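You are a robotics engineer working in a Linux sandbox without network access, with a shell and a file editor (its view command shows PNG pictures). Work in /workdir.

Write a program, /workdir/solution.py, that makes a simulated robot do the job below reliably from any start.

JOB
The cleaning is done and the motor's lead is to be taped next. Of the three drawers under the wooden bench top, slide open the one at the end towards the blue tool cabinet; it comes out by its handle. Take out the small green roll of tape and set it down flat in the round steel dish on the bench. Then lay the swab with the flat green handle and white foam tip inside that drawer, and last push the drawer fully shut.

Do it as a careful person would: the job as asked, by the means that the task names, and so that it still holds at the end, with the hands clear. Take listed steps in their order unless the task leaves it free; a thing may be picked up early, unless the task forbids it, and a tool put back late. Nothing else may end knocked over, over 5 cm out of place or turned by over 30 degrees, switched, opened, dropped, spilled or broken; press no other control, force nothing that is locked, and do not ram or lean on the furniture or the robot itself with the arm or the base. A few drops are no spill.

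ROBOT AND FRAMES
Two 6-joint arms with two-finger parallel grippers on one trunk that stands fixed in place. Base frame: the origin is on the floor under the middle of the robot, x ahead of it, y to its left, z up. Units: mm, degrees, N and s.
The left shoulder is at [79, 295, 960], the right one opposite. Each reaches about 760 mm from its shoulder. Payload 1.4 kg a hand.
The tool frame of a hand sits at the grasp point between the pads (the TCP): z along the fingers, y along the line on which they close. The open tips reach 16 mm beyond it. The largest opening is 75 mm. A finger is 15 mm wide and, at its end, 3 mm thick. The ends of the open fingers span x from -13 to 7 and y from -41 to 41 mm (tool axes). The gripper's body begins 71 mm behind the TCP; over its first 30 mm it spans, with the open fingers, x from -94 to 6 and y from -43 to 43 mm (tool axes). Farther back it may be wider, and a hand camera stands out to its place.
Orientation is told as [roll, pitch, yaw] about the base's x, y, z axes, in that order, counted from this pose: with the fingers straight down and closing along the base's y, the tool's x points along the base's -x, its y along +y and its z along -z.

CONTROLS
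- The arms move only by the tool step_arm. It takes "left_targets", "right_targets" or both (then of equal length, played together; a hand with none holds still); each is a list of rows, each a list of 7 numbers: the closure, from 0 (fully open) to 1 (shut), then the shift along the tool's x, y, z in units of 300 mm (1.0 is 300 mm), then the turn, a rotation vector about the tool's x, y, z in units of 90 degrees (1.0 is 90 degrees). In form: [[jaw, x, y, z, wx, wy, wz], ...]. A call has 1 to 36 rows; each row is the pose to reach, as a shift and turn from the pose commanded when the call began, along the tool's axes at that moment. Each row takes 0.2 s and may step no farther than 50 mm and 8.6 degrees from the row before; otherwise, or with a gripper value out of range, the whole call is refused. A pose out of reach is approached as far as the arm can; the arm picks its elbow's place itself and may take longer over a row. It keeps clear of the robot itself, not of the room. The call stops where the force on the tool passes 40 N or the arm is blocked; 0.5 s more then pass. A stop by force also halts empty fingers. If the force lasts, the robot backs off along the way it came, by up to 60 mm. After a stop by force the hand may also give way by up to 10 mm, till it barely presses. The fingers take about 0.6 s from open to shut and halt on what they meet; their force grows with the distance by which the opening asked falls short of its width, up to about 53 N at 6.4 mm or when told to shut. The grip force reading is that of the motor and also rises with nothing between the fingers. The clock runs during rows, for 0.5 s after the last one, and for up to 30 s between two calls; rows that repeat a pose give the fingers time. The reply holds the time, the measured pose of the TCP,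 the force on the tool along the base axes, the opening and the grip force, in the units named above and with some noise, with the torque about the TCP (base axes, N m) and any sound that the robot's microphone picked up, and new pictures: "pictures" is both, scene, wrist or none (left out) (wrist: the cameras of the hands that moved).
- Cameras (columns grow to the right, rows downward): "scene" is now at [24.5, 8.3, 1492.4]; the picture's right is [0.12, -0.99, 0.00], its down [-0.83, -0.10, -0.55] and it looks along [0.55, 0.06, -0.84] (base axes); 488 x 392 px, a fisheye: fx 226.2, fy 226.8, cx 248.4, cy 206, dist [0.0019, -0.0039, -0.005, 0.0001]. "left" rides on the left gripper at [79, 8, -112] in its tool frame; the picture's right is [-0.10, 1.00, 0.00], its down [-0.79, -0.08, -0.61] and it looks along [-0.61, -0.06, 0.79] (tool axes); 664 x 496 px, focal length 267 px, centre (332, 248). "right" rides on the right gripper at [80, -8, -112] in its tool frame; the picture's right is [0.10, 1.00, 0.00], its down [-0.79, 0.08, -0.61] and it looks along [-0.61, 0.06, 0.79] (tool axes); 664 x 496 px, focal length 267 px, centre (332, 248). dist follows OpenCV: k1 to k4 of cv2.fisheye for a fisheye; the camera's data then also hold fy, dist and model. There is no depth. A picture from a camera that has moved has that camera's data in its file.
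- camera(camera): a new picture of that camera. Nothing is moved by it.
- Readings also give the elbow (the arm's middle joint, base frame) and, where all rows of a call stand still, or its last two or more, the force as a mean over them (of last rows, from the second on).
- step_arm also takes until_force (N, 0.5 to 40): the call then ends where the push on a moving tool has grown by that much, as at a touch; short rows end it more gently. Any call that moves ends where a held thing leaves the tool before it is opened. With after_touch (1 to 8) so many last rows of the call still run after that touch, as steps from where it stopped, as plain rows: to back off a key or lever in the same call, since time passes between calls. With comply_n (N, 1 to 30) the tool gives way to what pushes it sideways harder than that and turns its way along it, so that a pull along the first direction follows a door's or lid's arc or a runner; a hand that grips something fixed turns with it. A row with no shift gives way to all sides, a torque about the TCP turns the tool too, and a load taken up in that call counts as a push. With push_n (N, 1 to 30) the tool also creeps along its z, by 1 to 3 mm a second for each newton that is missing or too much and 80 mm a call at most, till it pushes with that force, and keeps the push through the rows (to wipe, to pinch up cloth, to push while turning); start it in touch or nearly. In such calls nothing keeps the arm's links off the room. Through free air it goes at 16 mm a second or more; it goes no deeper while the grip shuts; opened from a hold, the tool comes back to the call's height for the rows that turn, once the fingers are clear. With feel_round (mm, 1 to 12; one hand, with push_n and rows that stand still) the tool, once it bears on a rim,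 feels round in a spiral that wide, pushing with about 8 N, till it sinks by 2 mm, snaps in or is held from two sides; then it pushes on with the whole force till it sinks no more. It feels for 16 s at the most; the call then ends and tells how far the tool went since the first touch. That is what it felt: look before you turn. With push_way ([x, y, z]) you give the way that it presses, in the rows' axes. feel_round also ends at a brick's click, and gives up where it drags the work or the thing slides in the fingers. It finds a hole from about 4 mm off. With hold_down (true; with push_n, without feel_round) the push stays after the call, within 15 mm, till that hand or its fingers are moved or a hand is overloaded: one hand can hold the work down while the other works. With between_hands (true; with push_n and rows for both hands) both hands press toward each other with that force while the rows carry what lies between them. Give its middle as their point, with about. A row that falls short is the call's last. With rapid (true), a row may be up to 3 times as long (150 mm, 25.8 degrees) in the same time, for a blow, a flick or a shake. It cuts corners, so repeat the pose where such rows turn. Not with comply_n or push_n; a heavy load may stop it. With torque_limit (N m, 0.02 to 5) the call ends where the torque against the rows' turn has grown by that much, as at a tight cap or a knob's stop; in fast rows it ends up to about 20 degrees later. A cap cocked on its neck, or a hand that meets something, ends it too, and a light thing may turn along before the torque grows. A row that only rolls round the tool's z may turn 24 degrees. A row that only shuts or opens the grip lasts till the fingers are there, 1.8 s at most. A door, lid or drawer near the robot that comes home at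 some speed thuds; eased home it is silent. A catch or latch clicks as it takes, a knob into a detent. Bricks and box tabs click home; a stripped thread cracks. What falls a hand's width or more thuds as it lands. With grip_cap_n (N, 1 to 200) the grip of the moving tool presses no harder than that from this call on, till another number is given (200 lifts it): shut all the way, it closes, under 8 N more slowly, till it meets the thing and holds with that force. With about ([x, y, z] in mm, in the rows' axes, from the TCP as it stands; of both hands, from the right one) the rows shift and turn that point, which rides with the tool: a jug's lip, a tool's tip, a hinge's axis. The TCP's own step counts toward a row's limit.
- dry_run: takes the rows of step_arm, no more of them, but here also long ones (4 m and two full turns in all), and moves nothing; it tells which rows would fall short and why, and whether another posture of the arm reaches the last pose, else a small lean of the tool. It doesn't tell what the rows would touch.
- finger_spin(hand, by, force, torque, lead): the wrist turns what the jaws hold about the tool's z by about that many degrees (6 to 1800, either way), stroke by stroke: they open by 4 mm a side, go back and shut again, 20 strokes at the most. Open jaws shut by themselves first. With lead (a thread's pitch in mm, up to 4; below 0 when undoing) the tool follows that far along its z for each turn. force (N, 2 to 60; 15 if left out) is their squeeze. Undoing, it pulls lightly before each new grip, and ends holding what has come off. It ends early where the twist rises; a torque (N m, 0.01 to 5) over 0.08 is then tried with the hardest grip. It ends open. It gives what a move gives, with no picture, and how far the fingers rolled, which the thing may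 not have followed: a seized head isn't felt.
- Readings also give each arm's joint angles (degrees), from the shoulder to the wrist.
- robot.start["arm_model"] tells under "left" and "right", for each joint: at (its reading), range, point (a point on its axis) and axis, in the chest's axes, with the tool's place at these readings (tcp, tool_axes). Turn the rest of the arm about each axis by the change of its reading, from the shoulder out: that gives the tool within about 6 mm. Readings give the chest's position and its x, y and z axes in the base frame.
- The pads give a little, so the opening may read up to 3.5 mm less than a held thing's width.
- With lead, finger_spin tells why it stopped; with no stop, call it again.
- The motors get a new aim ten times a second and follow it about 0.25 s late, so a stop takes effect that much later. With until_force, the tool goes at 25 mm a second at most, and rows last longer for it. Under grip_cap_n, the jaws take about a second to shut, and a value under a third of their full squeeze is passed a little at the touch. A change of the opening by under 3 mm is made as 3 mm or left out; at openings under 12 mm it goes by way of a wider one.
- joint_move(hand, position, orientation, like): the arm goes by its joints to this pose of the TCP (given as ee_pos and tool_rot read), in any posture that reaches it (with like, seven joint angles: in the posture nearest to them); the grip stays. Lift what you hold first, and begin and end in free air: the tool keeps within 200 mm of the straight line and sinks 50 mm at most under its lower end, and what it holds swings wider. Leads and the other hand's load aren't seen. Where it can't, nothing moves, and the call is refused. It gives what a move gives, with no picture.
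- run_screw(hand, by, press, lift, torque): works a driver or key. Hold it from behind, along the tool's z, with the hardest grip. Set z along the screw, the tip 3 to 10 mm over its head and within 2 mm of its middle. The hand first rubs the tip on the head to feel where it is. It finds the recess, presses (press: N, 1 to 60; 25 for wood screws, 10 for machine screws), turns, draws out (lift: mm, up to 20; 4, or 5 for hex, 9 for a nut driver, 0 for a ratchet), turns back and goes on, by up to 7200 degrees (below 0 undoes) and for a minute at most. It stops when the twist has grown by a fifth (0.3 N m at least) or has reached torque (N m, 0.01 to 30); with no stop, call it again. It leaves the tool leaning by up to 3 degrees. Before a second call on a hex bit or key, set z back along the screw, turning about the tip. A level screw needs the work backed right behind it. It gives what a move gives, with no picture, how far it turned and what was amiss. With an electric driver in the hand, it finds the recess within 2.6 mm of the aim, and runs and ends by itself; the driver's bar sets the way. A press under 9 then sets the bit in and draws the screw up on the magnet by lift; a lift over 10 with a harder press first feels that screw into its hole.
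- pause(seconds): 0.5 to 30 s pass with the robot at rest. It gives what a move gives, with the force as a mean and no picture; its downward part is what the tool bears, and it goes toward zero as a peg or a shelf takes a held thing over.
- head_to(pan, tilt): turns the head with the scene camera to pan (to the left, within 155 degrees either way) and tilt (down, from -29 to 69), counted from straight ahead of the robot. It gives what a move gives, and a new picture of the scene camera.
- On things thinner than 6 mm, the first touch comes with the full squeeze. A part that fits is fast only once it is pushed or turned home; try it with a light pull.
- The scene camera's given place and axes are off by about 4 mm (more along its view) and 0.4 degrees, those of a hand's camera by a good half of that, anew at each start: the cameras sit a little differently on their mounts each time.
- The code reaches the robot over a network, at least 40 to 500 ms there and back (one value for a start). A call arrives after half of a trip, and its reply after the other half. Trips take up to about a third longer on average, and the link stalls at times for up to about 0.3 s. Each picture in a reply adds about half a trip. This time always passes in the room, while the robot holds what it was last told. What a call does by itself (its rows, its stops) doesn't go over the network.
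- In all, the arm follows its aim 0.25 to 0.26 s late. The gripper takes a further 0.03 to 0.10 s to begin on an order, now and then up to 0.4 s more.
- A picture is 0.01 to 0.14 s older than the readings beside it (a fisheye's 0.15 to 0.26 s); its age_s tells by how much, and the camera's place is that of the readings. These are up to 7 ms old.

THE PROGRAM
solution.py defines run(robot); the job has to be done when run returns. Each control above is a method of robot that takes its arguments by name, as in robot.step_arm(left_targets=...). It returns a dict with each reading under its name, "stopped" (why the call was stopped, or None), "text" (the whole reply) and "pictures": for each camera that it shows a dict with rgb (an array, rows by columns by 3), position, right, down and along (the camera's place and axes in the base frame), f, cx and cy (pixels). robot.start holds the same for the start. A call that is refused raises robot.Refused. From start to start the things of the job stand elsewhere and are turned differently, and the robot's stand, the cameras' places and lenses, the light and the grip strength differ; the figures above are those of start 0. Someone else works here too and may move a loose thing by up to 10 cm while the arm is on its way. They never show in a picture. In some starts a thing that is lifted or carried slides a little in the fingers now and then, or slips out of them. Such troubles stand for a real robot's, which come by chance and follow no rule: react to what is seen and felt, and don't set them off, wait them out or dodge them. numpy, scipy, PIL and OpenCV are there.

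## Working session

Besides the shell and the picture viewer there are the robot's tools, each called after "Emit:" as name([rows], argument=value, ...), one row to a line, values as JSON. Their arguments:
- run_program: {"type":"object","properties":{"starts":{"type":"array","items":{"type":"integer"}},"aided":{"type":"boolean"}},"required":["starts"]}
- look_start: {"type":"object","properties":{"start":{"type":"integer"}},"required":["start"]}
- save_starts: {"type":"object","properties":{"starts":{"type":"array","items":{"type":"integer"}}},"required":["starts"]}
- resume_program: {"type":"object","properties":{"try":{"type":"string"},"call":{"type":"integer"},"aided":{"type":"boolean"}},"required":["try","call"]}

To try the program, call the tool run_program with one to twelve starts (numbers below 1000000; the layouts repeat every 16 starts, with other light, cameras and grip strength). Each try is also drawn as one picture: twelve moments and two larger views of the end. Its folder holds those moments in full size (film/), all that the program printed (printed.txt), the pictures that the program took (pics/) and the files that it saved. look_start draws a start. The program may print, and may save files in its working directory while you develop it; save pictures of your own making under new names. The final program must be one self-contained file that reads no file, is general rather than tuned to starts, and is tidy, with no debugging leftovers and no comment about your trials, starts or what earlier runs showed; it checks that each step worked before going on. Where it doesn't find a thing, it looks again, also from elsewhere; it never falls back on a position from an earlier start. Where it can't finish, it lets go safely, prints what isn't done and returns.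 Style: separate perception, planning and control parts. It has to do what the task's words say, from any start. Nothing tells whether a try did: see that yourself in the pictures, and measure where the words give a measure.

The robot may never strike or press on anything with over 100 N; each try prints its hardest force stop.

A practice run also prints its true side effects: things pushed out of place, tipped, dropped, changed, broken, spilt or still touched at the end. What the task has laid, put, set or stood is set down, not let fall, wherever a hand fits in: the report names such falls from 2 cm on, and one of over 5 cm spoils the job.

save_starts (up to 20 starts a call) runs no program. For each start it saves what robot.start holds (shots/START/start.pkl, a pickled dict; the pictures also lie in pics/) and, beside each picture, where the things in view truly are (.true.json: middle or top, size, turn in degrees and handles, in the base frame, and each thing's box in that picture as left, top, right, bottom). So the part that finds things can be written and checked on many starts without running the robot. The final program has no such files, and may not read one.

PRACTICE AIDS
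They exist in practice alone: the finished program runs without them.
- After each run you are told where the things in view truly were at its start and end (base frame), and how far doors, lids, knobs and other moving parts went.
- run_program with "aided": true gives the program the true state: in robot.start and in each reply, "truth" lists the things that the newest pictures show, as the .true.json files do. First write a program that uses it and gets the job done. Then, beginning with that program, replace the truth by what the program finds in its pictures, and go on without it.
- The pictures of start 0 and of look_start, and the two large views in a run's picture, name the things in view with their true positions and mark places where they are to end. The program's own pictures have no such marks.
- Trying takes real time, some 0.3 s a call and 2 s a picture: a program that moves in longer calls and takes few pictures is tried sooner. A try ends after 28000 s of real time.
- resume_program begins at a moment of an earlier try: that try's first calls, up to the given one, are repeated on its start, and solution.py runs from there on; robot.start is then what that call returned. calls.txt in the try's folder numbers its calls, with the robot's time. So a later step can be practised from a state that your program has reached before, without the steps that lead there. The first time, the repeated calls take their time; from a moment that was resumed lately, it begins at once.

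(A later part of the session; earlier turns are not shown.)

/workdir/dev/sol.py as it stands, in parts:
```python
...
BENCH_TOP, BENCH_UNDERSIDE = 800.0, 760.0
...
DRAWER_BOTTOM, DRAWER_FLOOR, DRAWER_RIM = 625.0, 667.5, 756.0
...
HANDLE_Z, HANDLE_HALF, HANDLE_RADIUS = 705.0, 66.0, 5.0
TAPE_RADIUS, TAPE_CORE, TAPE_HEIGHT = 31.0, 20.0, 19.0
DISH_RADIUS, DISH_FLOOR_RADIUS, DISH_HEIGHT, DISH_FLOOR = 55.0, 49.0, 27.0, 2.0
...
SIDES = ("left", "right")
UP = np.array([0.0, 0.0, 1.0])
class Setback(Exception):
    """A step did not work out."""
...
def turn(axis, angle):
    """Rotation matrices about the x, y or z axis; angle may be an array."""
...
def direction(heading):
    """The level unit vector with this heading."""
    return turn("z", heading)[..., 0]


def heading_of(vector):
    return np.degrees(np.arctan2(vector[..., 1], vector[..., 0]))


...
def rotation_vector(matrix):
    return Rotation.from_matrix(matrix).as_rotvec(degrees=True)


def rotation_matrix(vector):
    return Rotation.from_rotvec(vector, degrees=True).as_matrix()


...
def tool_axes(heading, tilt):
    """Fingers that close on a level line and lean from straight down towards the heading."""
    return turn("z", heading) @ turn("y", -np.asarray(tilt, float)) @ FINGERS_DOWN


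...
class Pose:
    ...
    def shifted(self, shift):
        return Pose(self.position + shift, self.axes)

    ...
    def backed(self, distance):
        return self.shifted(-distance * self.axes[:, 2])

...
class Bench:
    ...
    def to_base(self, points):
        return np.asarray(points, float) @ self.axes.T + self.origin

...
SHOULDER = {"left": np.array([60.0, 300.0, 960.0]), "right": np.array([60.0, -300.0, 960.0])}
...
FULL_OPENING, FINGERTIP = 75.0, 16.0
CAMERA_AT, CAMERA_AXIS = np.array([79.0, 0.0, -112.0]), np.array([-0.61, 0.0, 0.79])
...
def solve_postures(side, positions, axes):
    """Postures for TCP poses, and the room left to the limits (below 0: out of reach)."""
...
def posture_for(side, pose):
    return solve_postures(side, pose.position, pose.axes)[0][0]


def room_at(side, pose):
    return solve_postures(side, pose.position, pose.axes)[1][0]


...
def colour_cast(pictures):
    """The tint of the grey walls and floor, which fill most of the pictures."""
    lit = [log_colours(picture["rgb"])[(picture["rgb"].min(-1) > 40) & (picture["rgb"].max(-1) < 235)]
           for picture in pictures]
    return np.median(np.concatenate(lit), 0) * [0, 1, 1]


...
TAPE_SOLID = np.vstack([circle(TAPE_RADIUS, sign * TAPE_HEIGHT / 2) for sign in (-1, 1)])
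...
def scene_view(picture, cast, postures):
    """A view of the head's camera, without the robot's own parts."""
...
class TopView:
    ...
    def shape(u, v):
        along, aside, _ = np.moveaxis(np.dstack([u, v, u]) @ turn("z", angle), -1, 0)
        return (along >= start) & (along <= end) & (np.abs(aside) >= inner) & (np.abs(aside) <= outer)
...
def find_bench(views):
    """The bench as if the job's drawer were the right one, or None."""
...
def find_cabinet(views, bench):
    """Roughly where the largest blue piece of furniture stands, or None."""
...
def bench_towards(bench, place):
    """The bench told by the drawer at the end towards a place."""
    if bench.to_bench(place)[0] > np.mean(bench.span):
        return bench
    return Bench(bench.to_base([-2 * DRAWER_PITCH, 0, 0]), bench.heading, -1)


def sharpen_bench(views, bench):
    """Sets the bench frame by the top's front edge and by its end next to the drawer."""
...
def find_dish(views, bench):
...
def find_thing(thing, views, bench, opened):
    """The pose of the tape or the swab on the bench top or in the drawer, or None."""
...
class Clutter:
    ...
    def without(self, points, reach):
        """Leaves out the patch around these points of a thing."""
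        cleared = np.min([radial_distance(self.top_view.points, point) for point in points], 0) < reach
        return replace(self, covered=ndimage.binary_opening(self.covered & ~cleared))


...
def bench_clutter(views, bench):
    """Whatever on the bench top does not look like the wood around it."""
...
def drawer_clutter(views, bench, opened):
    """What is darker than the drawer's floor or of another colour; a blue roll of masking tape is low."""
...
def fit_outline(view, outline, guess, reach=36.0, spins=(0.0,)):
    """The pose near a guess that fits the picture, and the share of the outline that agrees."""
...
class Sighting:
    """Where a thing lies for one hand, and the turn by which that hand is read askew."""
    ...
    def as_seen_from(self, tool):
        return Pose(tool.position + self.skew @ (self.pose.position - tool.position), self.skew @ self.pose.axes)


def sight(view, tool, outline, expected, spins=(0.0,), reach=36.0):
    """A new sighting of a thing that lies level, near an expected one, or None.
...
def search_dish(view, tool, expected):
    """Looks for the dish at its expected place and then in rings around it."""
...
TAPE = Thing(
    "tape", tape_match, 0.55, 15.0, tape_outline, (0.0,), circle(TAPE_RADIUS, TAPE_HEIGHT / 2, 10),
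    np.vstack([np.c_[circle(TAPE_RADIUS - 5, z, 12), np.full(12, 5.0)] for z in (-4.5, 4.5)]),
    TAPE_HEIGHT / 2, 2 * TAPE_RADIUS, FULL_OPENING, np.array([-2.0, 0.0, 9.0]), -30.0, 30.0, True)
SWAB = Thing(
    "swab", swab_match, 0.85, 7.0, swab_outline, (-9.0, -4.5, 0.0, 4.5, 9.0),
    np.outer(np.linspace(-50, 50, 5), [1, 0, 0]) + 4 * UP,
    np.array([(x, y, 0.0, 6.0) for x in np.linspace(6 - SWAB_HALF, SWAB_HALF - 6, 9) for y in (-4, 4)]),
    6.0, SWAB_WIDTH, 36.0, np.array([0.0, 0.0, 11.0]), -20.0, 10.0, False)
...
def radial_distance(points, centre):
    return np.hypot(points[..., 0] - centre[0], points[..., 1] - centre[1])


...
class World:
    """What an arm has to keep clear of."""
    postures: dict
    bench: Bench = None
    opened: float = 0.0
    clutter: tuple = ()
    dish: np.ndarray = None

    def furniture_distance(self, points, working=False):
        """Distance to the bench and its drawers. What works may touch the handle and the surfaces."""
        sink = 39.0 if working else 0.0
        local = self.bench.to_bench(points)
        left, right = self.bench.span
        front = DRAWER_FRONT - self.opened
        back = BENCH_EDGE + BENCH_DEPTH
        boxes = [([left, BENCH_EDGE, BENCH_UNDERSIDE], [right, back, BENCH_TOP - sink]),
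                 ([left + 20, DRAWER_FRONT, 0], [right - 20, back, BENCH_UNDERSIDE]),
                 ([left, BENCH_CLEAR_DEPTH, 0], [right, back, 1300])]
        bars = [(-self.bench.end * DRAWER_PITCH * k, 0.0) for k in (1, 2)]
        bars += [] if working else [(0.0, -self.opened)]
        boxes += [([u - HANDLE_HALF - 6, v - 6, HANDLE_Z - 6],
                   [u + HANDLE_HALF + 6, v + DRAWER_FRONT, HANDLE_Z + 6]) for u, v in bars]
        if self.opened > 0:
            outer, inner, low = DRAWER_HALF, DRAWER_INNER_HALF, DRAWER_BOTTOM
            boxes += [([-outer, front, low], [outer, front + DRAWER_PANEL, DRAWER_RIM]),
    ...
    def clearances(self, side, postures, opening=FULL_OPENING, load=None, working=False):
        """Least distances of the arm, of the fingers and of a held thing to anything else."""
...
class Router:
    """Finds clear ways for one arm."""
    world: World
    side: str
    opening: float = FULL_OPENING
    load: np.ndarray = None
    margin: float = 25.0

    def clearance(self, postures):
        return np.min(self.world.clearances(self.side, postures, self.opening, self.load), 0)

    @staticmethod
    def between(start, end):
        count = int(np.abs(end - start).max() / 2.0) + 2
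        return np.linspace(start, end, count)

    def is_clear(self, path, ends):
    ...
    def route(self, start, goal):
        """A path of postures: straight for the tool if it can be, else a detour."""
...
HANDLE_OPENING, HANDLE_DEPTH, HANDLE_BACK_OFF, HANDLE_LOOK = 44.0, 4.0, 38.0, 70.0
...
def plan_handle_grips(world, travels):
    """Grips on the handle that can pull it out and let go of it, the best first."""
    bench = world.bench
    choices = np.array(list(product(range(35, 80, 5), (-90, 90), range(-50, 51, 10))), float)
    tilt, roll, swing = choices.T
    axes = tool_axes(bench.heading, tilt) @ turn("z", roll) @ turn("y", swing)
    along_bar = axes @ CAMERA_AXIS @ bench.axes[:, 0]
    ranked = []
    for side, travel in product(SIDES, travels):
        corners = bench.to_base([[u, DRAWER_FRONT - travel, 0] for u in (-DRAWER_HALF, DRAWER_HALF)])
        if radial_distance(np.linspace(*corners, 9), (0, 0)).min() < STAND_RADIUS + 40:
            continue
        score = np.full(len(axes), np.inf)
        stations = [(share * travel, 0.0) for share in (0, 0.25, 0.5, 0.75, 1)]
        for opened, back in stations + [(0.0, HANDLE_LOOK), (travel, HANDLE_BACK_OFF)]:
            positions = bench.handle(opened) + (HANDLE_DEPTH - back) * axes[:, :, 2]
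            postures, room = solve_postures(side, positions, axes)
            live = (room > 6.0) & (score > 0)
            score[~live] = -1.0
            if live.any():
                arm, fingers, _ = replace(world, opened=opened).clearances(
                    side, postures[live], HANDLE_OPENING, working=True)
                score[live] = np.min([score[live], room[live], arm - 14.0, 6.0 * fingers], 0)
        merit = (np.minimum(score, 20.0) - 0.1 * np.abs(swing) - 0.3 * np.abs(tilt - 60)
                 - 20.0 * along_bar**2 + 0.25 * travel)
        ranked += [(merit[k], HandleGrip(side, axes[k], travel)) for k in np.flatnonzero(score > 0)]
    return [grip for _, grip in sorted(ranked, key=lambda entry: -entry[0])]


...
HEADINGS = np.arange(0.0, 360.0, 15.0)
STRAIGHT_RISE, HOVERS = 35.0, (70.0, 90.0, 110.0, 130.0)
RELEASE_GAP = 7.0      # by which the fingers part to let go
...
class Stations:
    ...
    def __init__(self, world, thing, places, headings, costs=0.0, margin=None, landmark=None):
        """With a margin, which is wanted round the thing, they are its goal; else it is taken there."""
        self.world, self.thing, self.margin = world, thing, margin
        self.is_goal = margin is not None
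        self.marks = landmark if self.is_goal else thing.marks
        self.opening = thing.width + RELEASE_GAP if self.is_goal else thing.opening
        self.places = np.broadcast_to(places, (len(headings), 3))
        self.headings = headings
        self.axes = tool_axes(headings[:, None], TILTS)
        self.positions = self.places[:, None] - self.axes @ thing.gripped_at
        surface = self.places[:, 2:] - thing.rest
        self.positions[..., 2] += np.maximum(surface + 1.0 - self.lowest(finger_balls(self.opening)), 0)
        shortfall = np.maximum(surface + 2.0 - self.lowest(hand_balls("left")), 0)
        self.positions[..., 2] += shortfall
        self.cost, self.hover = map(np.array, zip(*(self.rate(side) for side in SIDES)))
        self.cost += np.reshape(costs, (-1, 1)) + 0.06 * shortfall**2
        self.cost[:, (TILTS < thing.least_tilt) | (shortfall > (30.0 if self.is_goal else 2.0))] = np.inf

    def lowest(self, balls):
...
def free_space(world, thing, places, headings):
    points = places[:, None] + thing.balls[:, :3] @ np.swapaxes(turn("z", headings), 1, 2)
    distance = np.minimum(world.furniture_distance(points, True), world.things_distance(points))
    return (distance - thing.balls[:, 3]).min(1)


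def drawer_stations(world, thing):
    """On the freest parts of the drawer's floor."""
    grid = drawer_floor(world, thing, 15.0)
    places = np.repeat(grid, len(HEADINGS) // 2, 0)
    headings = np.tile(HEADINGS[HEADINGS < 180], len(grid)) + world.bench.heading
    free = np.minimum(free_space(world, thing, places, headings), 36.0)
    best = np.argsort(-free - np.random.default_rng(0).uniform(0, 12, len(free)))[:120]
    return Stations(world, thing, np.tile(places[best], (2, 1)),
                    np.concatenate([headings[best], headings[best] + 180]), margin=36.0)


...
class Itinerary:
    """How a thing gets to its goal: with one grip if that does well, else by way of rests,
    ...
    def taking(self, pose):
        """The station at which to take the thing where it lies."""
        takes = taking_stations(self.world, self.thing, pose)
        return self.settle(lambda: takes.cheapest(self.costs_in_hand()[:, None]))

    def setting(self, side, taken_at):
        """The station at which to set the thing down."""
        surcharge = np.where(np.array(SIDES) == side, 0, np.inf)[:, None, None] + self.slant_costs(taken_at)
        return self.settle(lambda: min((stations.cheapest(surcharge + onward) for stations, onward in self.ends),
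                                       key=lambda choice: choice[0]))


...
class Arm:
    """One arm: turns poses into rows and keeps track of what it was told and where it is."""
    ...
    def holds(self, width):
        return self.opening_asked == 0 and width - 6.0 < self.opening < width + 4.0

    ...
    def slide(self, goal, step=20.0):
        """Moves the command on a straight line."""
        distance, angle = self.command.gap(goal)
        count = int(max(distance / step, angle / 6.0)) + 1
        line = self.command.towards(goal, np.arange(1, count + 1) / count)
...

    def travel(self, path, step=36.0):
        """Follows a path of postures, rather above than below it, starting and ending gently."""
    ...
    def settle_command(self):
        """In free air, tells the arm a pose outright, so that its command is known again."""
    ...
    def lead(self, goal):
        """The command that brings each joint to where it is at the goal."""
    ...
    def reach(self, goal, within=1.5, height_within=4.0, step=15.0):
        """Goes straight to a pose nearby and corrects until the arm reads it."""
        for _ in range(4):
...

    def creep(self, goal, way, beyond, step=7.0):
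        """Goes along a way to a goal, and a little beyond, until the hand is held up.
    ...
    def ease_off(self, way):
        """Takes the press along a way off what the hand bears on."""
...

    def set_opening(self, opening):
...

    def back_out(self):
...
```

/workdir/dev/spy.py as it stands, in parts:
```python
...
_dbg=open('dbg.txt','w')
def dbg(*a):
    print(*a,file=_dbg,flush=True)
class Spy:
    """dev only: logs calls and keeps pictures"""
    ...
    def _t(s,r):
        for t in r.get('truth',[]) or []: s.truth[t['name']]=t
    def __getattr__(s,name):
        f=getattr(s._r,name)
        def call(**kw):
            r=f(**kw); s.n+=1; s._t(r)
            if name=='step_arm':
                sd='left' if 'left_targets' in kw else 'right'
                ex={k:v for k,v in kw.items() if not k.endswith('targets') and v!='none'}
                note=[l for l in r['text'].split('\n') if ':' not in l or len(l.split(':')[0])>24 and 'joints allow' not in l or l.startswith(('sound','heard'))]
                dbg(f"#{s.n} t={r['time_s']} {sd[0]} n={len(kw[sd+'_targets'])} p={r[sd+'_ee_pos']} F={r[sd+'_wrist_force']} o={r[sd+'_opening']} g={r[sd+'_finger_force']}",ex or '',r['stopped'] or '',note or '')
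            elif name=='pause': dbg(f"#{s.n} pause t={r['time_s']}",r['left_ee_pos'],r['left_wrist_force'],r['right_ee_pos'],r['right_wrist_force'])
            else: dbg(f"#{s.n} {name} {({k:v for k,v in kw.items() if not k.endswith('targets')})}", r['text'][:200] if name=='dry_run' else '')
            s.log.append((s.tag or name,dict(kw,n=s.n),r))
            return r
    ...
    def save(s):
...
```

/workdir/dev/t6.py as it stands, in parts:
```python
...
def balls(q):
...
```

View /workdir/v2.png

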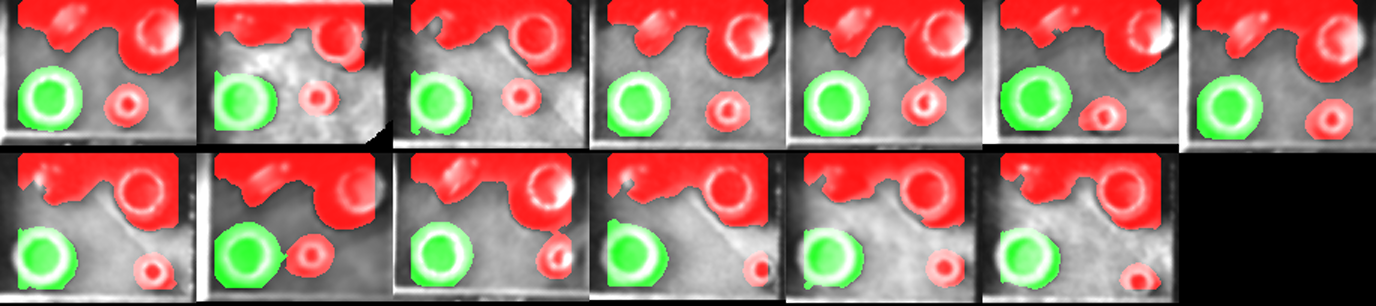

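```bash
cd /workdir; python3 - <<'E'
s=open('/workdir/src/30_plan.py').read()
s=s.replace('''    dish: np.ndarray = None

''','''    dish: np.ndarray = None
    mishaps: tuple = ()     # tool poses at which something went wrong

    def mishap_costs(self, positions, axes):
        costs = np.zeros(positions.shape[:-1])
        for pose in self.mishaps:
            alike = np.einsum("...ij,ij->...", axes, pose.axes) > 1 + 2 * np.cos(np.radians(20.0))
            costs += 12.0 * (alike & (np.linalg.norm(positions - pose.position, axis=-1) < 40.0))
        return costs

''')
s=s.replace('''        self.cost += np.reshape(costs, (-1, 1)) + 0.06 * shortfall**2
''','''        self.cost += np.reshape(costs, (-1, 1)) + 0.06 * shortfall**2
        self.cost += world.mishap_costs(self.positions, self.axes)
''')
s=s.replace('''                 - 20.0 * along_bar**2 + 0.25 * travel)
''','''                 - 20.0 * along_bar**2 + 0.25 * travel
                 - world.mishap_costs(np.broadcast_to(bench.handle(0.0), (len(axes), 3)), axes))
''')
s=s.replace('''    free = np.minimum(free_space(world, thing, places, headings), 36.0)
    best = np.argsort(-free - np.random.default_rng(0).uniform(0, 12, len(free)))[:120]
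''','''    free = np.minimum(free_space(world, thing, places, headings), 36.0)
    free = np.where(free > 3.0, free + np.random.default_rng(0).uniform(0, 10, len(free)), -np.inf)
    best = np.union1d(*(np.argsort(0.5 * np.maximum(radial_distance(places, base) - 540.0, 0) - free)[:50]
                        for base in SHOULDER.values()))
''')
s+='''

def within_reach(side, tool, slack=0.0):
    """The pose drawn back by at most the slack, and then tilted further, until the arm reaches it."""
    back = direction(heading_of(SHOULDER[side] - tool.position))
    for more in np.arange(0.0, 20.0):
        drawn = min(2.0 * more, slack)
        pose = Pose(tool.position + drawn * back,
                    rotation_matrix((more - drawn / 2.0) * np.cross(UP, back)) @ tool.axes)
        if room_at(side, pose) > 3.0:
            return pose
    return tool


def taking_pose(station, planned, sighting):
    """The station's tool pose, carried over from the thing's planned pose to where it is sighted."""
    spin = sighting.pose.axes @ planned.axes.T
    return within_reach(station.side, Pose(
        sighting.pose.position + spin @ (station.tool.position - planned.position),
        sighting.skew @ spin @ station.tool.axes))


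def setting_pose(station, thing, hold, shift, skew, slack):
    """The tool pose at which a held thing just meets the surface at the station's place, as shifted."""
    axes = station.tool.axes
    lowest = (Pose(np.zeros(3), axes).place(hold.place(thing.balls[:, :3]))[:, 2] - thing.balls[:, 3]).min()
    position = station.place - axes @ hold.position
    position[2] = max(station.place[2] - thing.rest - lowest, station.tool.position[2])
    return within_reach(station.side, Pose(position + shift, skew @ axes), slack)


def plan_lookout(world, place):
    """An arm and a posture in which its camera looks at a place from well above it."""
    choices = np.array(list(product(HEADINGS, (20.0, 35.0, 50.0), (0.0, 70.0, 140.0), (900.0, 980.0))))
    heading, tilt, back, height = choices.T
    axes = tool_axes(heading, tilt)
    positions = place * [1, 1, 0] - back[:, None] * direction(heading) + np.outer(height, UP)
    sight_lines = np.einsum("ni,nij->nj", place - positions, axes) - CAMERA_AT
    off_centre = np.abs(np.degrees(np.arctan2(-sight_lines[:, 0], sight_lines[:, 2])) - 15.0)
    best = (np.inf, None)
    for side in SIDES:
        postures, room = solve_postures(side, positions, axes)
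        clear = (room > 15.0) & (np.min(world.clearances(side, postures), 0) > 35.0)
        cost = np.where(clear, off_centre + 0.05 * back + 0.05 * np.abs(postures[:, 5]), np.inf)
        if cost.min() < best[0]:
            best = cost.min(), (side, postures[cost.argmin()])
    return best[1]
'''
s=s.replace('''    margin: float = 25.0

    def clearance''','''    margin: float = 32.0

    def clearance''')
open('/workdir/src/30_plan.py','w').write(s)
E
cat > src/60_job.py <<'E'


# ======================================================================================
# The job
# ======================================================================================

def parked(side, azimuth=130.0):
    return np.array([azimuth if side == "left" else -azimuth, 8.0, 92.0, 76.0, 0.0, 0.0])


class Job:
    def __init__(self, robot):
        self.robot = robot
        self.arms = {side: Arm(robot, side) for side in SIDES}
        self.cast = np.zeros(3)
        self.bench = None
        self.opened = 0.0
        self.clutter = ()
        self.dish = None
        self.mishaps = ()
        self.grip = None            # the grip that opened the drawer
        self.shut_handle = None     # where that hand saw the handle of the shut drawer
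        self.grip_shift = None      # from the grip's planned poses to where it held the handle

    # ---------------------------------------------------------------- moving about

    @property
    def world(self):
        return World({side: arm.posture for side, arm in self.arms.items()}, self.bench, self.opened,
                     self.clutter, self.dish, self.mishaps)

    def go(self, arm, posture, load=None):
        for margin in (32.0, 16.0):
            opening = max(arm.opening, arm.opening_asked)
            path = Router(self.world, arm.side, opening, load, margin).route(arm.posture, posture)
            if path is not None:
                return arm.travel(path)
        raise Setback(f"the {arm.side} arm has no clear way")

    def park(self, azimuth=130.0):
        for side, arm in self.arms.items():
            arm.back_out()
            if np.abs(arm.posture - parked(side, azimuth)).max() > 6.0:
                self.go(arm, parked(side, azimuth))
            arm.settle_command()

    def insist(self, step, tries):
        """Repeats a step until it tells that its aim is met."""
        setback = Setback("it did not hold")
        for _ in range(tries):
            try:
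                if step():
                    return
            except Setback as error:
                setback = error
        raise setback

    # ---------------------------------------------------------------- looking

    def head_picture(self, pan, tilt):
        return self.robot.head_to(pan=float(pan), tilt=float(tilt))["pictures"]["scene"]

    def head_view(self, picture):
        return scene_view(picture, self.cast, self.world.postures)

    def hand_view(self, arm, load=None):
        picture = self.robot.camera(camera=arm.side)["pictures"][arm.side]
        return hand_view(picture, arm.pose, arm.opening, load)

    def survey(self):
        """Finds the bench, and at which of its ends the blue cabinet stands."""
        views = []
        for azimuth, pans in ((130.0, (0, 75, -75)), (60.0, (150, -150)), (95.0, (-40, 40, 115, -115))):
            self.park(azimuth)
            pictures = [self.head_picture(pan, 45) for pan in pans]
            self.cast = self.cast if views else colour_cast(pictures)
            views += [self.head_view(picture) for picture in pictures]
            bench = find_bench(views)
            cabinet = bench and find_cabinet(views, bench)
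            if cabinet is not None:
                self.bench = sharpen_bench(views, bench_towards(bench, cabinet))
                self.clutter = (bench_clutter(views, self.bench),)
                return True
        raise Setback("the bench or the blue cabinet is not to be seen")

    def vantage_views(self):
        """Views of the work place: from the head, with the arms here and there, then from the hands."""
        pan = heading_of(self.bench.to_base([-50.0 * self.bench.end, 60.0, 0.0]))
        for azimuth, aside in ((130.0, 0.0), (130.0, 35.0), (130.0, -35.0), (90.0, 0.0)):
            self.park(azimuth)
            yield self.head_view(self.head_picture(pan + aside, 55))
        for place in ([0.0, 130.0 - self.opened, DRAWER_FLOOR], [0.0, 200.0, BENCH_TOP],
                      [-250.0 * self.bench.end, 200.0, BENCH_TOP]):
            self.park()
            lookout = plan_lookout(self.world, self.bench.to_base(place))
            if lookout:
                arm = self.arms[lookout[0]]
                self.go(arm, lookout[1])
                yield self.hand_view(arm)

    def locate(self, thing):
        """Finds a thing and the dish anew, with all that lies around them."""
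        views, pose, dish = [], None, None
        for view in self.vantage_views():
            views.append(view)
            pose = pose or find_thing(thing, [view], self.bench, self.opened)
            dish = dish or find_dish([view], self.bench)
            if pose and (dish or thing is not TAPE):
                break
        else:
            raise Setback(f"the {'dish' if pose else thing.name} is not to be seen")
        self.dish = dish.position if dish else self.dish
        patches = (bench_clutter(views, self.bench).without([self.dish], DISH_RADIUS + 36.0),
                   *drawer_clutter(views, self.bench, self.opened))
        self.clutter = tuple(patch.without(pose.place(thing.balls[:, :3]), 26.0) for patch in patches)
        return pose

    def is_in_place(self, thing, pose):
        if thing is TAPE:
            return radial_distance(pose.position, self.dish) < DISH_RADIUS - TAPE_RADIUS + 2.0
        return pose.position[2] < DRAWER_RIM

    # ---------------------------------------------------------------- the drawer

    def sight_handle(self, arm, expected):
        handle = Pose(expected, self.bench.axes)
        found, agreeing = fit_outline(self.hand_view(arm), handle_outline, handle, spins=(-6, -3, 0, 3, 6))
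        if agreeing < 0.45:
            raise Setback("the drawer's handle is not where it should be")
        return found.position

    def open_drawer(self):
        self.park()
        grips = plan_handle_grips(self.world, (310.0, 290.0, 270.0, 250.0, 230.0))
        if not grips:
            raise Setback("no arm can pull the drawer out")
        grip, arm = grips[0], self.arms[grips[0].side]
        self.mishaps += (grip.pose(self.bench, 0.0),)
        planned = grip.pose(self.bench, self.opened)
        arm.opening_asked = FULL_OPENING
        self.go(arm, posture_for(arm.side, planned.backed(HANDLE_LOOK)))
        arm.reach(planned.backed(HANDLE_LOOK), within=4.0, height_within=8.0)
        seen = self.sight_handle(arm, self.bench.handle(self.opened))
        aim = planned.shifted(seen - self.bench.handle(self.opened))
        arm.opening_asked = HANDLE_OPENING
        arm.reach(aim.backed(HANDLE_BACK_OFF))
        arm.way_out = [aim.backed(HANDLE_BACK_OFF)]
        arm.reach(aim.backed(-5.0), within=4.0)
        arm.set_opening(0.0)
        start = arm.pose
        try:
            self.pull(arm, grip.travel - self.opened)
        finally:
            self.opened += (start.position - arm.pose.position) @ self.bench.inward
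            self.let_go_of_handle(arm)
        self.grip, self.shut_handle = grip, seen
        self.grip_shift = start.position - planned.position
        return True

    def pull(self, arm, distance):
        goal = arm.pose.shifted(-distance * self.bench.inward)
        for _ in range(8):
            if not arm.holds(2 * HANDLE_RADIUS + 1.0):
                raise Setback("the fingers do not hold the drawer's handle")
            left = (arm.pose.position - goal.position) @ self.bench.inward
            if left < 6.0:
                return
            arm.slide(arm.lead(goal.shifted(max(left - 110.0, 0.0) * self.bench.inward)), 15.0)
        if left > 50.0:
            raise Setback("the drawer does not come out")

    def let_go_of_handle(self, arm):
        arm.ease_off(-self.bench.inward)
        arm.set_opening(HANDLE_OPENING)
        arm.way_out = [arm.pose.backed(HANDLE_BACK_OFF + 5.0).shifted(4.0 * UP)]
        arm.back_out()

    def shut_drawer(self):
        """Pushes with the open fingers round the handle, easing it home."""
        self.park()
        arm, inward = self.arms[self.grip.side], self.bench.inward
        start, home = (self.grip.pose(self.bench, opened).shifted(self.grip_shift) for opened in (self.opened, 0.0))
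        arm.opening_asked = HANDLE_OPENING
        self.go(arm, posture_for(arm.side, start.backed(HANDLE_BACK_OFF + 5.0)))
        arm.reach(start.backed(HANDLE_BACK_OFF), within=4.0)
        arm.reach(start, within=4.0)
        try:
            while (left := (home.position - arm.pose.position) @ inward) > 70.0:
                arm.slide(arm.lead(home.shifted(-max(left - 110.0, 30.0) * inward)), 15.0)
                if (home.position - arm.pose.position) @ inward > left - 10.0:
                    raise Setback("the drawer is stuck")
            arm.creep(home, inward, beyond=35.0)
            arm.slide(arm.command.shifted(12.0 * inward), 6.0)
        finally:
            self.opened = max((home.position - arm.pose.position) @ inward, 0.0)
            arm.ease_off(inward)
            arm.way_out = [home.backed(HANDLE_BACK_OFF + 5.0).shifted(4.0 * UP - self.opened * inward)]
            arm.back_out()
        arm.opening_asked = FULL_OPENING
        arm.reach(self.grip.pose(self.bench, 0.0).backed(HANDLE_LOOK), within=4.0, height_within=8.0)
        gap = (self.shut_handle - self.sight_handle(arm, self.shut_handle)) @ inward
        dbg("SHUT", self.opened, gap)
        return self.opened < 6.0

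    # ---------------------------------------------------------------- the loose things

    def bring(self, thing):
        """Moves a thing one leg towards its place; tells whether it lay there already."""
        pose = self.locate(thing)
        dbg("LOCATED", thing.name, pose.position, heading_of(pose.axes[:, 0]), self.dish)
        if self.is_in_place(thing, pose):
            return True
        self.park()
        itinerary = Itinerary(self.world, thing)
        station = itinerary.taking(pose)
        arm = self.arms[station.side]
        hold, sighting = self.take(arm, thing, pose, station)
        try:
            self.deliver(arm, thing, hold, itinerary, station.tilt, sighting.pose.position - pose.position)
        except Setback:
            if arm.holds(thing.width):
                self.set_down(arm, thing, hold, station, sighting.pose.position - pose.position, sighting.skew)
            raise
        return False

    def sight_thing(self, arm, thing, expected, reach):
        seen = sight(self.hand_view(arm), arm.pose, thing.outline, expected, thing.spins, reach)
        if seen is None:
            raise Setback(f"the {thing.name} is not where it was")
        dbg("SEEN", thing.name, seen.pose.position, heading_of(seen.pose.axes[:, 0]), rotation_vector(seen.skew))
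        return seen

    def take(self, arm, thing, pose, station):
        """Lifts a thing; returns its pose in the tool frame and its last sighting."""
        dbg("TAKE", station)
        arm.opening_asked = thing.opening
        self.go(arm, posture_for(arm.side, station.tool.shifted(station.hover)))
        seen = self.sight_thing(arm, thing, Sighting(pose, np.eye(3)), 36.0)
        self.mishaps += (station.tool,)
        aim = taking_pose(station, pose, seen)
        if radial_distance(aim.position, station.tool.position) > 10.0:
            arm.reach(aim.shifted(station.hover), within=6.0, height_within=15.0)
        arm.way_out = [aim.shifted(station.hover)]
        above = (2 * thing.rest + 13.0) * UP
        for _ in range(4):
            arm.reach(aim.shifted(above), within=2.0, height_within=6.0)
            seen = self.sight_thing(arm, thing, seen, 24.0)
            aim = taking_pose(station, pose, seen)
            if radial_distance(aim.position, arm.pose.position) < 5.0:
                break
        arm.way_out = [aim.shifted(station.hover), aim.shifted(above)]
        short = arm.creep(aim, -UP, beyond=12.0)
        seen = self.sight_thing(arm, thing, seen, 12.0)
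        lying = seen.as_seen_from(arm.pose)
        offset = (lying.position - arm.pose.position) @ arm.pose.axes
        dbg("OFFSET", short, offset)
        if abs(offset[1]) > (thing.opening - thing.width) / 2 + 2.0 or (short or 0.0) > thing.rest + 3.0:
            raise Setback(f"the fingers came down beside the {thing.name}")
        arm.set_opening(0.0)
        if not arm.holds(thing.width):
            arm.set_opening(thing.opening)
            raise Setback(f"the fingers missed the {thing.name}")
        hold = Pose(offset * [1, 0, 1], station.tool.axes.T @ turn("z", heading_of(station.tool.axes[:, 1]) - 90.0))
        arm.back_out()
        self.mishaps = self.mishaps[:-1]
        return hold, seen

    def check_hold(self, arm, thing):
        if not arm.holds(thing.width):
            raise Setback(f"the {thing.name} slipped out of the fingers")

    def carry(self, arm, thing, hold, pose):
        self.check_hold(arm, thing)
        self.go(arm, posture_for(arm.side, pose), np.c_[hold.place(thing.balls[:, :3]), thing.balls[:, 3]])
        self.check_hold(arm, thing)

    def deliver(self, arm, thing, hold, itinerary, tilt, shift):
        """Takes what the hand holds to the next station, following the dish if that is moved."""
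        for _ in range(4):
            station = itinerary.setting(arm.side, tilt)
            dbg("PUT", station)
            if not (station.is_goal and thing is TAPE):
                near = np.linalg.norm(station.tool.position - arm.pose.position) < 200.0
                return self.set_down(arm, thing, hold, station, shift * near, np.eye(3))
            if self.set_in_dish(arm, hold, station):
                return
            itinerary = Itinerary(self.world, thing)
        raise Setback("the dish keeps moving")

    def set_down(self, arm, thing, hold, station, shift, skew):
        aim = setting_pose(station, thing, hold, shift, skew, 15.0)
        self.carry(arm, thing, hold, within_reach(arm.side, aim.shifted(station.hover), 25.0))
        arm.way_out = [arm.pose]
        arm.reach(within_reach(arm.side, aim.shifted(STRAIGHT_RISE * UP), 10.0), within=4.0, height_within=8.0)
        arm.way_out.append(arm.pose)
        self.lower_and_release(arm, thing, aim, 30.0)

    def lower_and_release(self, arm, thing, aim, doubt):
        self.check_hold(arm, thing)
        short = arm.creep(aim, -UP, beyond=doubt + 10.0)
        dbg("LOWERED", short)
        if short is None or short > doubt:
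            arm.back_out()
            raise Setback(f"the {thing.name} did not come to rest at its place")
        arm.ease_off(-UP)
        arm.set_opening(thing.width + RELEASE_GAP + 4.0)
        arm.back_out()

    def sight_dish(self, arm, hold, expected):
        """The dish, or None, and how the tape now sits in the hand."""
        picture = self.robot.camera(camera=arm.side)["pictures"][arm.side]
        tool = arm.pose
        held = Pose(tool.place(hold.position), tool.axes @ hold.axes)
        found, agreeing = fit_outline(hand_view(picture, tool, arm.opening), tape_outline, held, 12.0)
        if agreeing > 0.6:
            hold = Pose((found.position - tool.position) @ tool.axes, tool.axes.T @ found.axes)
        seen = search_dish(hand_view(picture, tool, arm.opening, hold.place(TAPE_SOLID)), tool, expected)
        dbg("DISH", agreeing, hold.position, seen and (seen.pose.position, rotation_vector(seen.skew)))
        return seen, hold

    def set_in_dish(self, arm, hold, station):
        """Sets the tape down in the dish, unless that has moved; tells which."""
        seen = Sighting(Pose(self.dish, np.eye(3)), np.eye(3))
        slack = 12.0 - radial_distance(station.place, self.dish)
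        aim = setting_pose(station, TAPE, hold, np.zeros(3), seen.skew, slack)
        self.carry(arm, TAPE, hold, within_reach(arm.side, aim.shifted(station.hover), 25.0))
        arm.way_out = [arm.pose]
        for look in range(5):
            seen, hold = self.sight_dish(arm, hold, seen)
            self.check_hold(arm, TAPE)
            if seen is None or radial_distance(seen.pose.position, self.dish) > 40.0:
                arm.back_out()
                self.follow_dish(seen)
                return False
            aim = setting_pose(station, TAPE, hold, seen.pose.position - self.dish, seen.skew, slack)
            above = within_reach(arm.side, aim.shifted((DISH_HEIGHT + 12.0) * UP), 6.0)
            if look and radial_distance(above.position, arm.pose.position) < 6.0:
                break
            arm.reach(above, within=2.5, height_within=6.0)
        arm.way_out.append(arm.pose)
        self.lower_and_release(arm, TAPE, aim, 16.0)
        return True

    def follow_dish(self, seen):
        dish = seen.pose if seen else find_dish(
            [self.head_view(self.head_picture(heading_of(self.dish), 50))], self.bench)
        if dish is None:
            raise Setback("the dish is not where it was")
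        self.dish = np.append(dish.position[:2], BENCH_TOP)


def run(robot):
    job = Job(robot)
    steps = [("find the drawer", job.survey, 2),
             ("open the drawer", job.open_drawer, 4),
             ("set the tape in the dish", lambda: job.bring(TAPE), 10),
             ("lay the swab in the drawer", lambda: job.bring(SWAB), 10),
             ("shut the drawer", job.shut_drawer, 4)]
    try:
        while steps:
            job.insist(*steps[0][1:])
            steps.pop(0)
        job.park()
        print("Done: the tape is in the dish, and the swab is in the shut drawer.")
    except Setback as setback:
        print(f"Gave up because {setback}. Not done: {'; '.join(step[0] for step in steps)}.")
E
cat > dev/harness.py <<'E'

_run=run
def run(robot):
    import traceback
    np.set_printoptions(precision=1,suppress=True,linewidth=220)
    spy=Spy(robot)
    oi=Setback.__init__
    def init(s,*a): dbg('SETBACK',*a);print('setback:',*a);oi(s,*a)
    Setback.__init__=init
    try: _run(spy)
    except Exception: dbg(traceback.format_exc());print(traceback.format_exc()[-600:])
    finally: spy.save();dbg('CPU',_time.process_time())
E
python3 - <<'E'
s=open('/workdir/dev/spy.py').read()
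s=s.replace("s.log.append((s.tag or name","""for t in r.get('truth',[]) or []:
                if t['name'] in('insulating tape','foam swab','steel parts dish'): dbg('     T',t['name'],t['centre'],t.get('yaw'),t.get('tilt'))
                if t['name']=='right bench drawer': dbg('     T drawer',t['now'])
            s.log.append((s.tag or name""")
s=s.replace("def dbg(*a):\n    print(*a,","def dbg(*a):\n    print(*[f'{x.side} t{x.tilt} h{heading_of(x.tool.axes[:,1])-90:.0f} {x.tool.position} hov{x.hover} goal={x.is_goal} q={posture_for(x.side,x.tool)}' if type(x).__name__=='Station' else round(float(x),2) if isinstance(x,(float,np.floating)) else x for x in a],")
open('/workdir/dev/spy.py','w').write(s)
E
cat > dev/build.sh <<'E'
#!/bin/bash
cd /workdir; cat src/*.py dev/spy.py dev/harness.py > solution.py; (cat src/*.py; echo; echo 'def dbg(*a): pass'; echo 'PARKED={s:parked(s) for s in SIDES}') > dev/sol.py
E
dev/build.sh; python3 -c "import ast;ast.parse(open('solution.py').read())"
```

```text
(no output)
```

Emit:
run_program(starts=[32,38], aided=true)

```text
start 32: the program ran to its end; ended at 375 s after 156 calls; force stops 6, the hardest at 40 N; side effects: none; picture: runs/010_start32/film.png
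truly, at the start (base frame, mm): right bench drawer middle [750.0, 254.0, 691.0], slid to 0.0 (shut 0.0, open 330.0); steel parts dish middle [692.0, 346.0, 813.0], turned 125.0 degrees; foam swab middle [439.0, 443.0, 806.0], turned -31.0 degrees
truly, at the end (base frame, mm): right bench drawer middle [750.0, 254.0, 691.0], slid to -0.0 (shut 0.0, open 330.0); insulating tape middle [684.0, 344.0, 813.0], turned 117.0 degrees; steel parts dish middle [692.0, 346.0, 813.0], turned 125.0 degrees; foam swab middle [769.0, 174.0, 674.0], turned -44.0 degrees; masking tape middle [643.0, 290.0, 680.0], turned -45.0 degrees; duct tape middle [870.0, 233.0, 692.0], turned -45.0 degrees; felt oiler middle [767.0, 404.0, 807.0], turned -42.0 degrees
truly, parts that move: right bench drawer slides from 0 (shut) to 330 (open) mm: 0 at the start, 0 to 290.3 on the way, -0 at the end; middle bench drawer slides from 0 (shut) to 330 (open) mm: 0 at the start, 0 to 0 on the way, 0 at the end; motor pulley turns from 0 (shut) to 360 (open) degrees: -0 at the start, -0 to -0 on the way, -0 at the end; left bench drawer slides from 0 (shut) to 330 (open) mm: 0 at the start, 0 to 0 on the way, 0 at the end
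setback: it did not hold
setback: it did not hold
setback: the left arm fell short (stopped in row 4 (left hand): the force on the tool passed its limit at 40 N (the readings are from after the stop); the commanded pose is now the measured one)
setback: the right arm fell short (stopped in row 3 (right hand): the force on the tool passed its limit at 40 N (the readings are from after the stop); the commanded pose is now the measured one)
setback: it did not hold
setback: it did not hold
setback: it did not hold
setback: the right arm fell short (stopped in row 1 (right hand): the force on the tool passed its limit at 40 N (the readings are from after the stop); the commanded pose is now the measured one)
setback: the right arm fell short (stopped in row 1 (right hand): the force on the tool passed its limit at 40 N (the readings are from after the stop); the commanded pose is now the measured one)
setback: the right arm fell short (stopped in row 1 (right hand): the force on the tool passed its limit at 40 N (the readings are from after the stop); the commanded pose is now the measured one)
setback: the right arm fell short (stopped in row 1 (right hand): the force on the tool passed its limit at 40 N (the readings are from after the stop); the commanded pose is now the measured one)
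Gave up because the right arm fell short (stopped in row 1 (right hand): the force on the tool passed its limit at 40 N (the readings are from after the stop); the commanded pose is now the measured one). Not done: shut the drawer.

start 38: the program ran to its end; ended at 262 s after 113 calls; force stops 0; side effects: none; picture: runs/010_start38/film.png
truly, at the start (base frame, mm): right bench drawer middle [501.0, 610.0, 691.0], slid to 0.0 (shut 0.0, open 330.0); steel parts dish middle [206.0, 627.0, 813.0], turned -12.0 degrees; foam swab middle [307.0, 497.0, 806.0], turned 11.0 degrees; star screwdriver middle [116.0, 735.0, 813.0], turned 90.0 degrees; middle bench drawer middle [80.0, 610.0, 691.0], slid to 0.0 (shut 0.0, open 330.0); felt oiler middle [426.0, 728.0, 807.0], turned 3.0 degrees; carriage motor middle [110.0, 955.0, 859.0], turned 0.0 degrees
truly, at the end (base frame, mm): right bench drawer middle [501.0, 610.0, 691.0], slid to -0.0 (shut 0.0, open 330.0); insulating tape middle [208.0, 627.0, 813.0], turned -104.0 degrees; steel parts dish middle [206.0, 627.0, 813.0], turned -12.0 degrees; middle bench drawer middle [80.0, 610.0, 691.0], slid to 0.0 (shut 0.0, open 330.0); left bench drawer middle [-341.0, 610.0, 691.0], slid to 0.0 (shut 0.0, open 330.0)
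truly, parts that move: right bench drawer slides from 0 (shut) to 330 (open) mm: 0 at the start, 0 to 296.1 on the way, -0 at the end; middle bench drawer slides from 0 (shut) to 330 (open) mm: 0 at the start, 0 to 0 on the way, 0 at the end; left bench drawer slides from 0 (shut) to 330 (open) mm: 0 at the start, 0 to 0 on the way, 0 at the end; motor pulley turns from 0 (shut) to 360 (open) degrees: -0 at the start, -0 to -0 on the way, -0 at the end
setback: it did not hold
setback: it did not hold
setback: it did not hold
setback: it did not hold
setback: it did not hold
Done: the tape is in the dish, and the swab is in the shut drawer.
```

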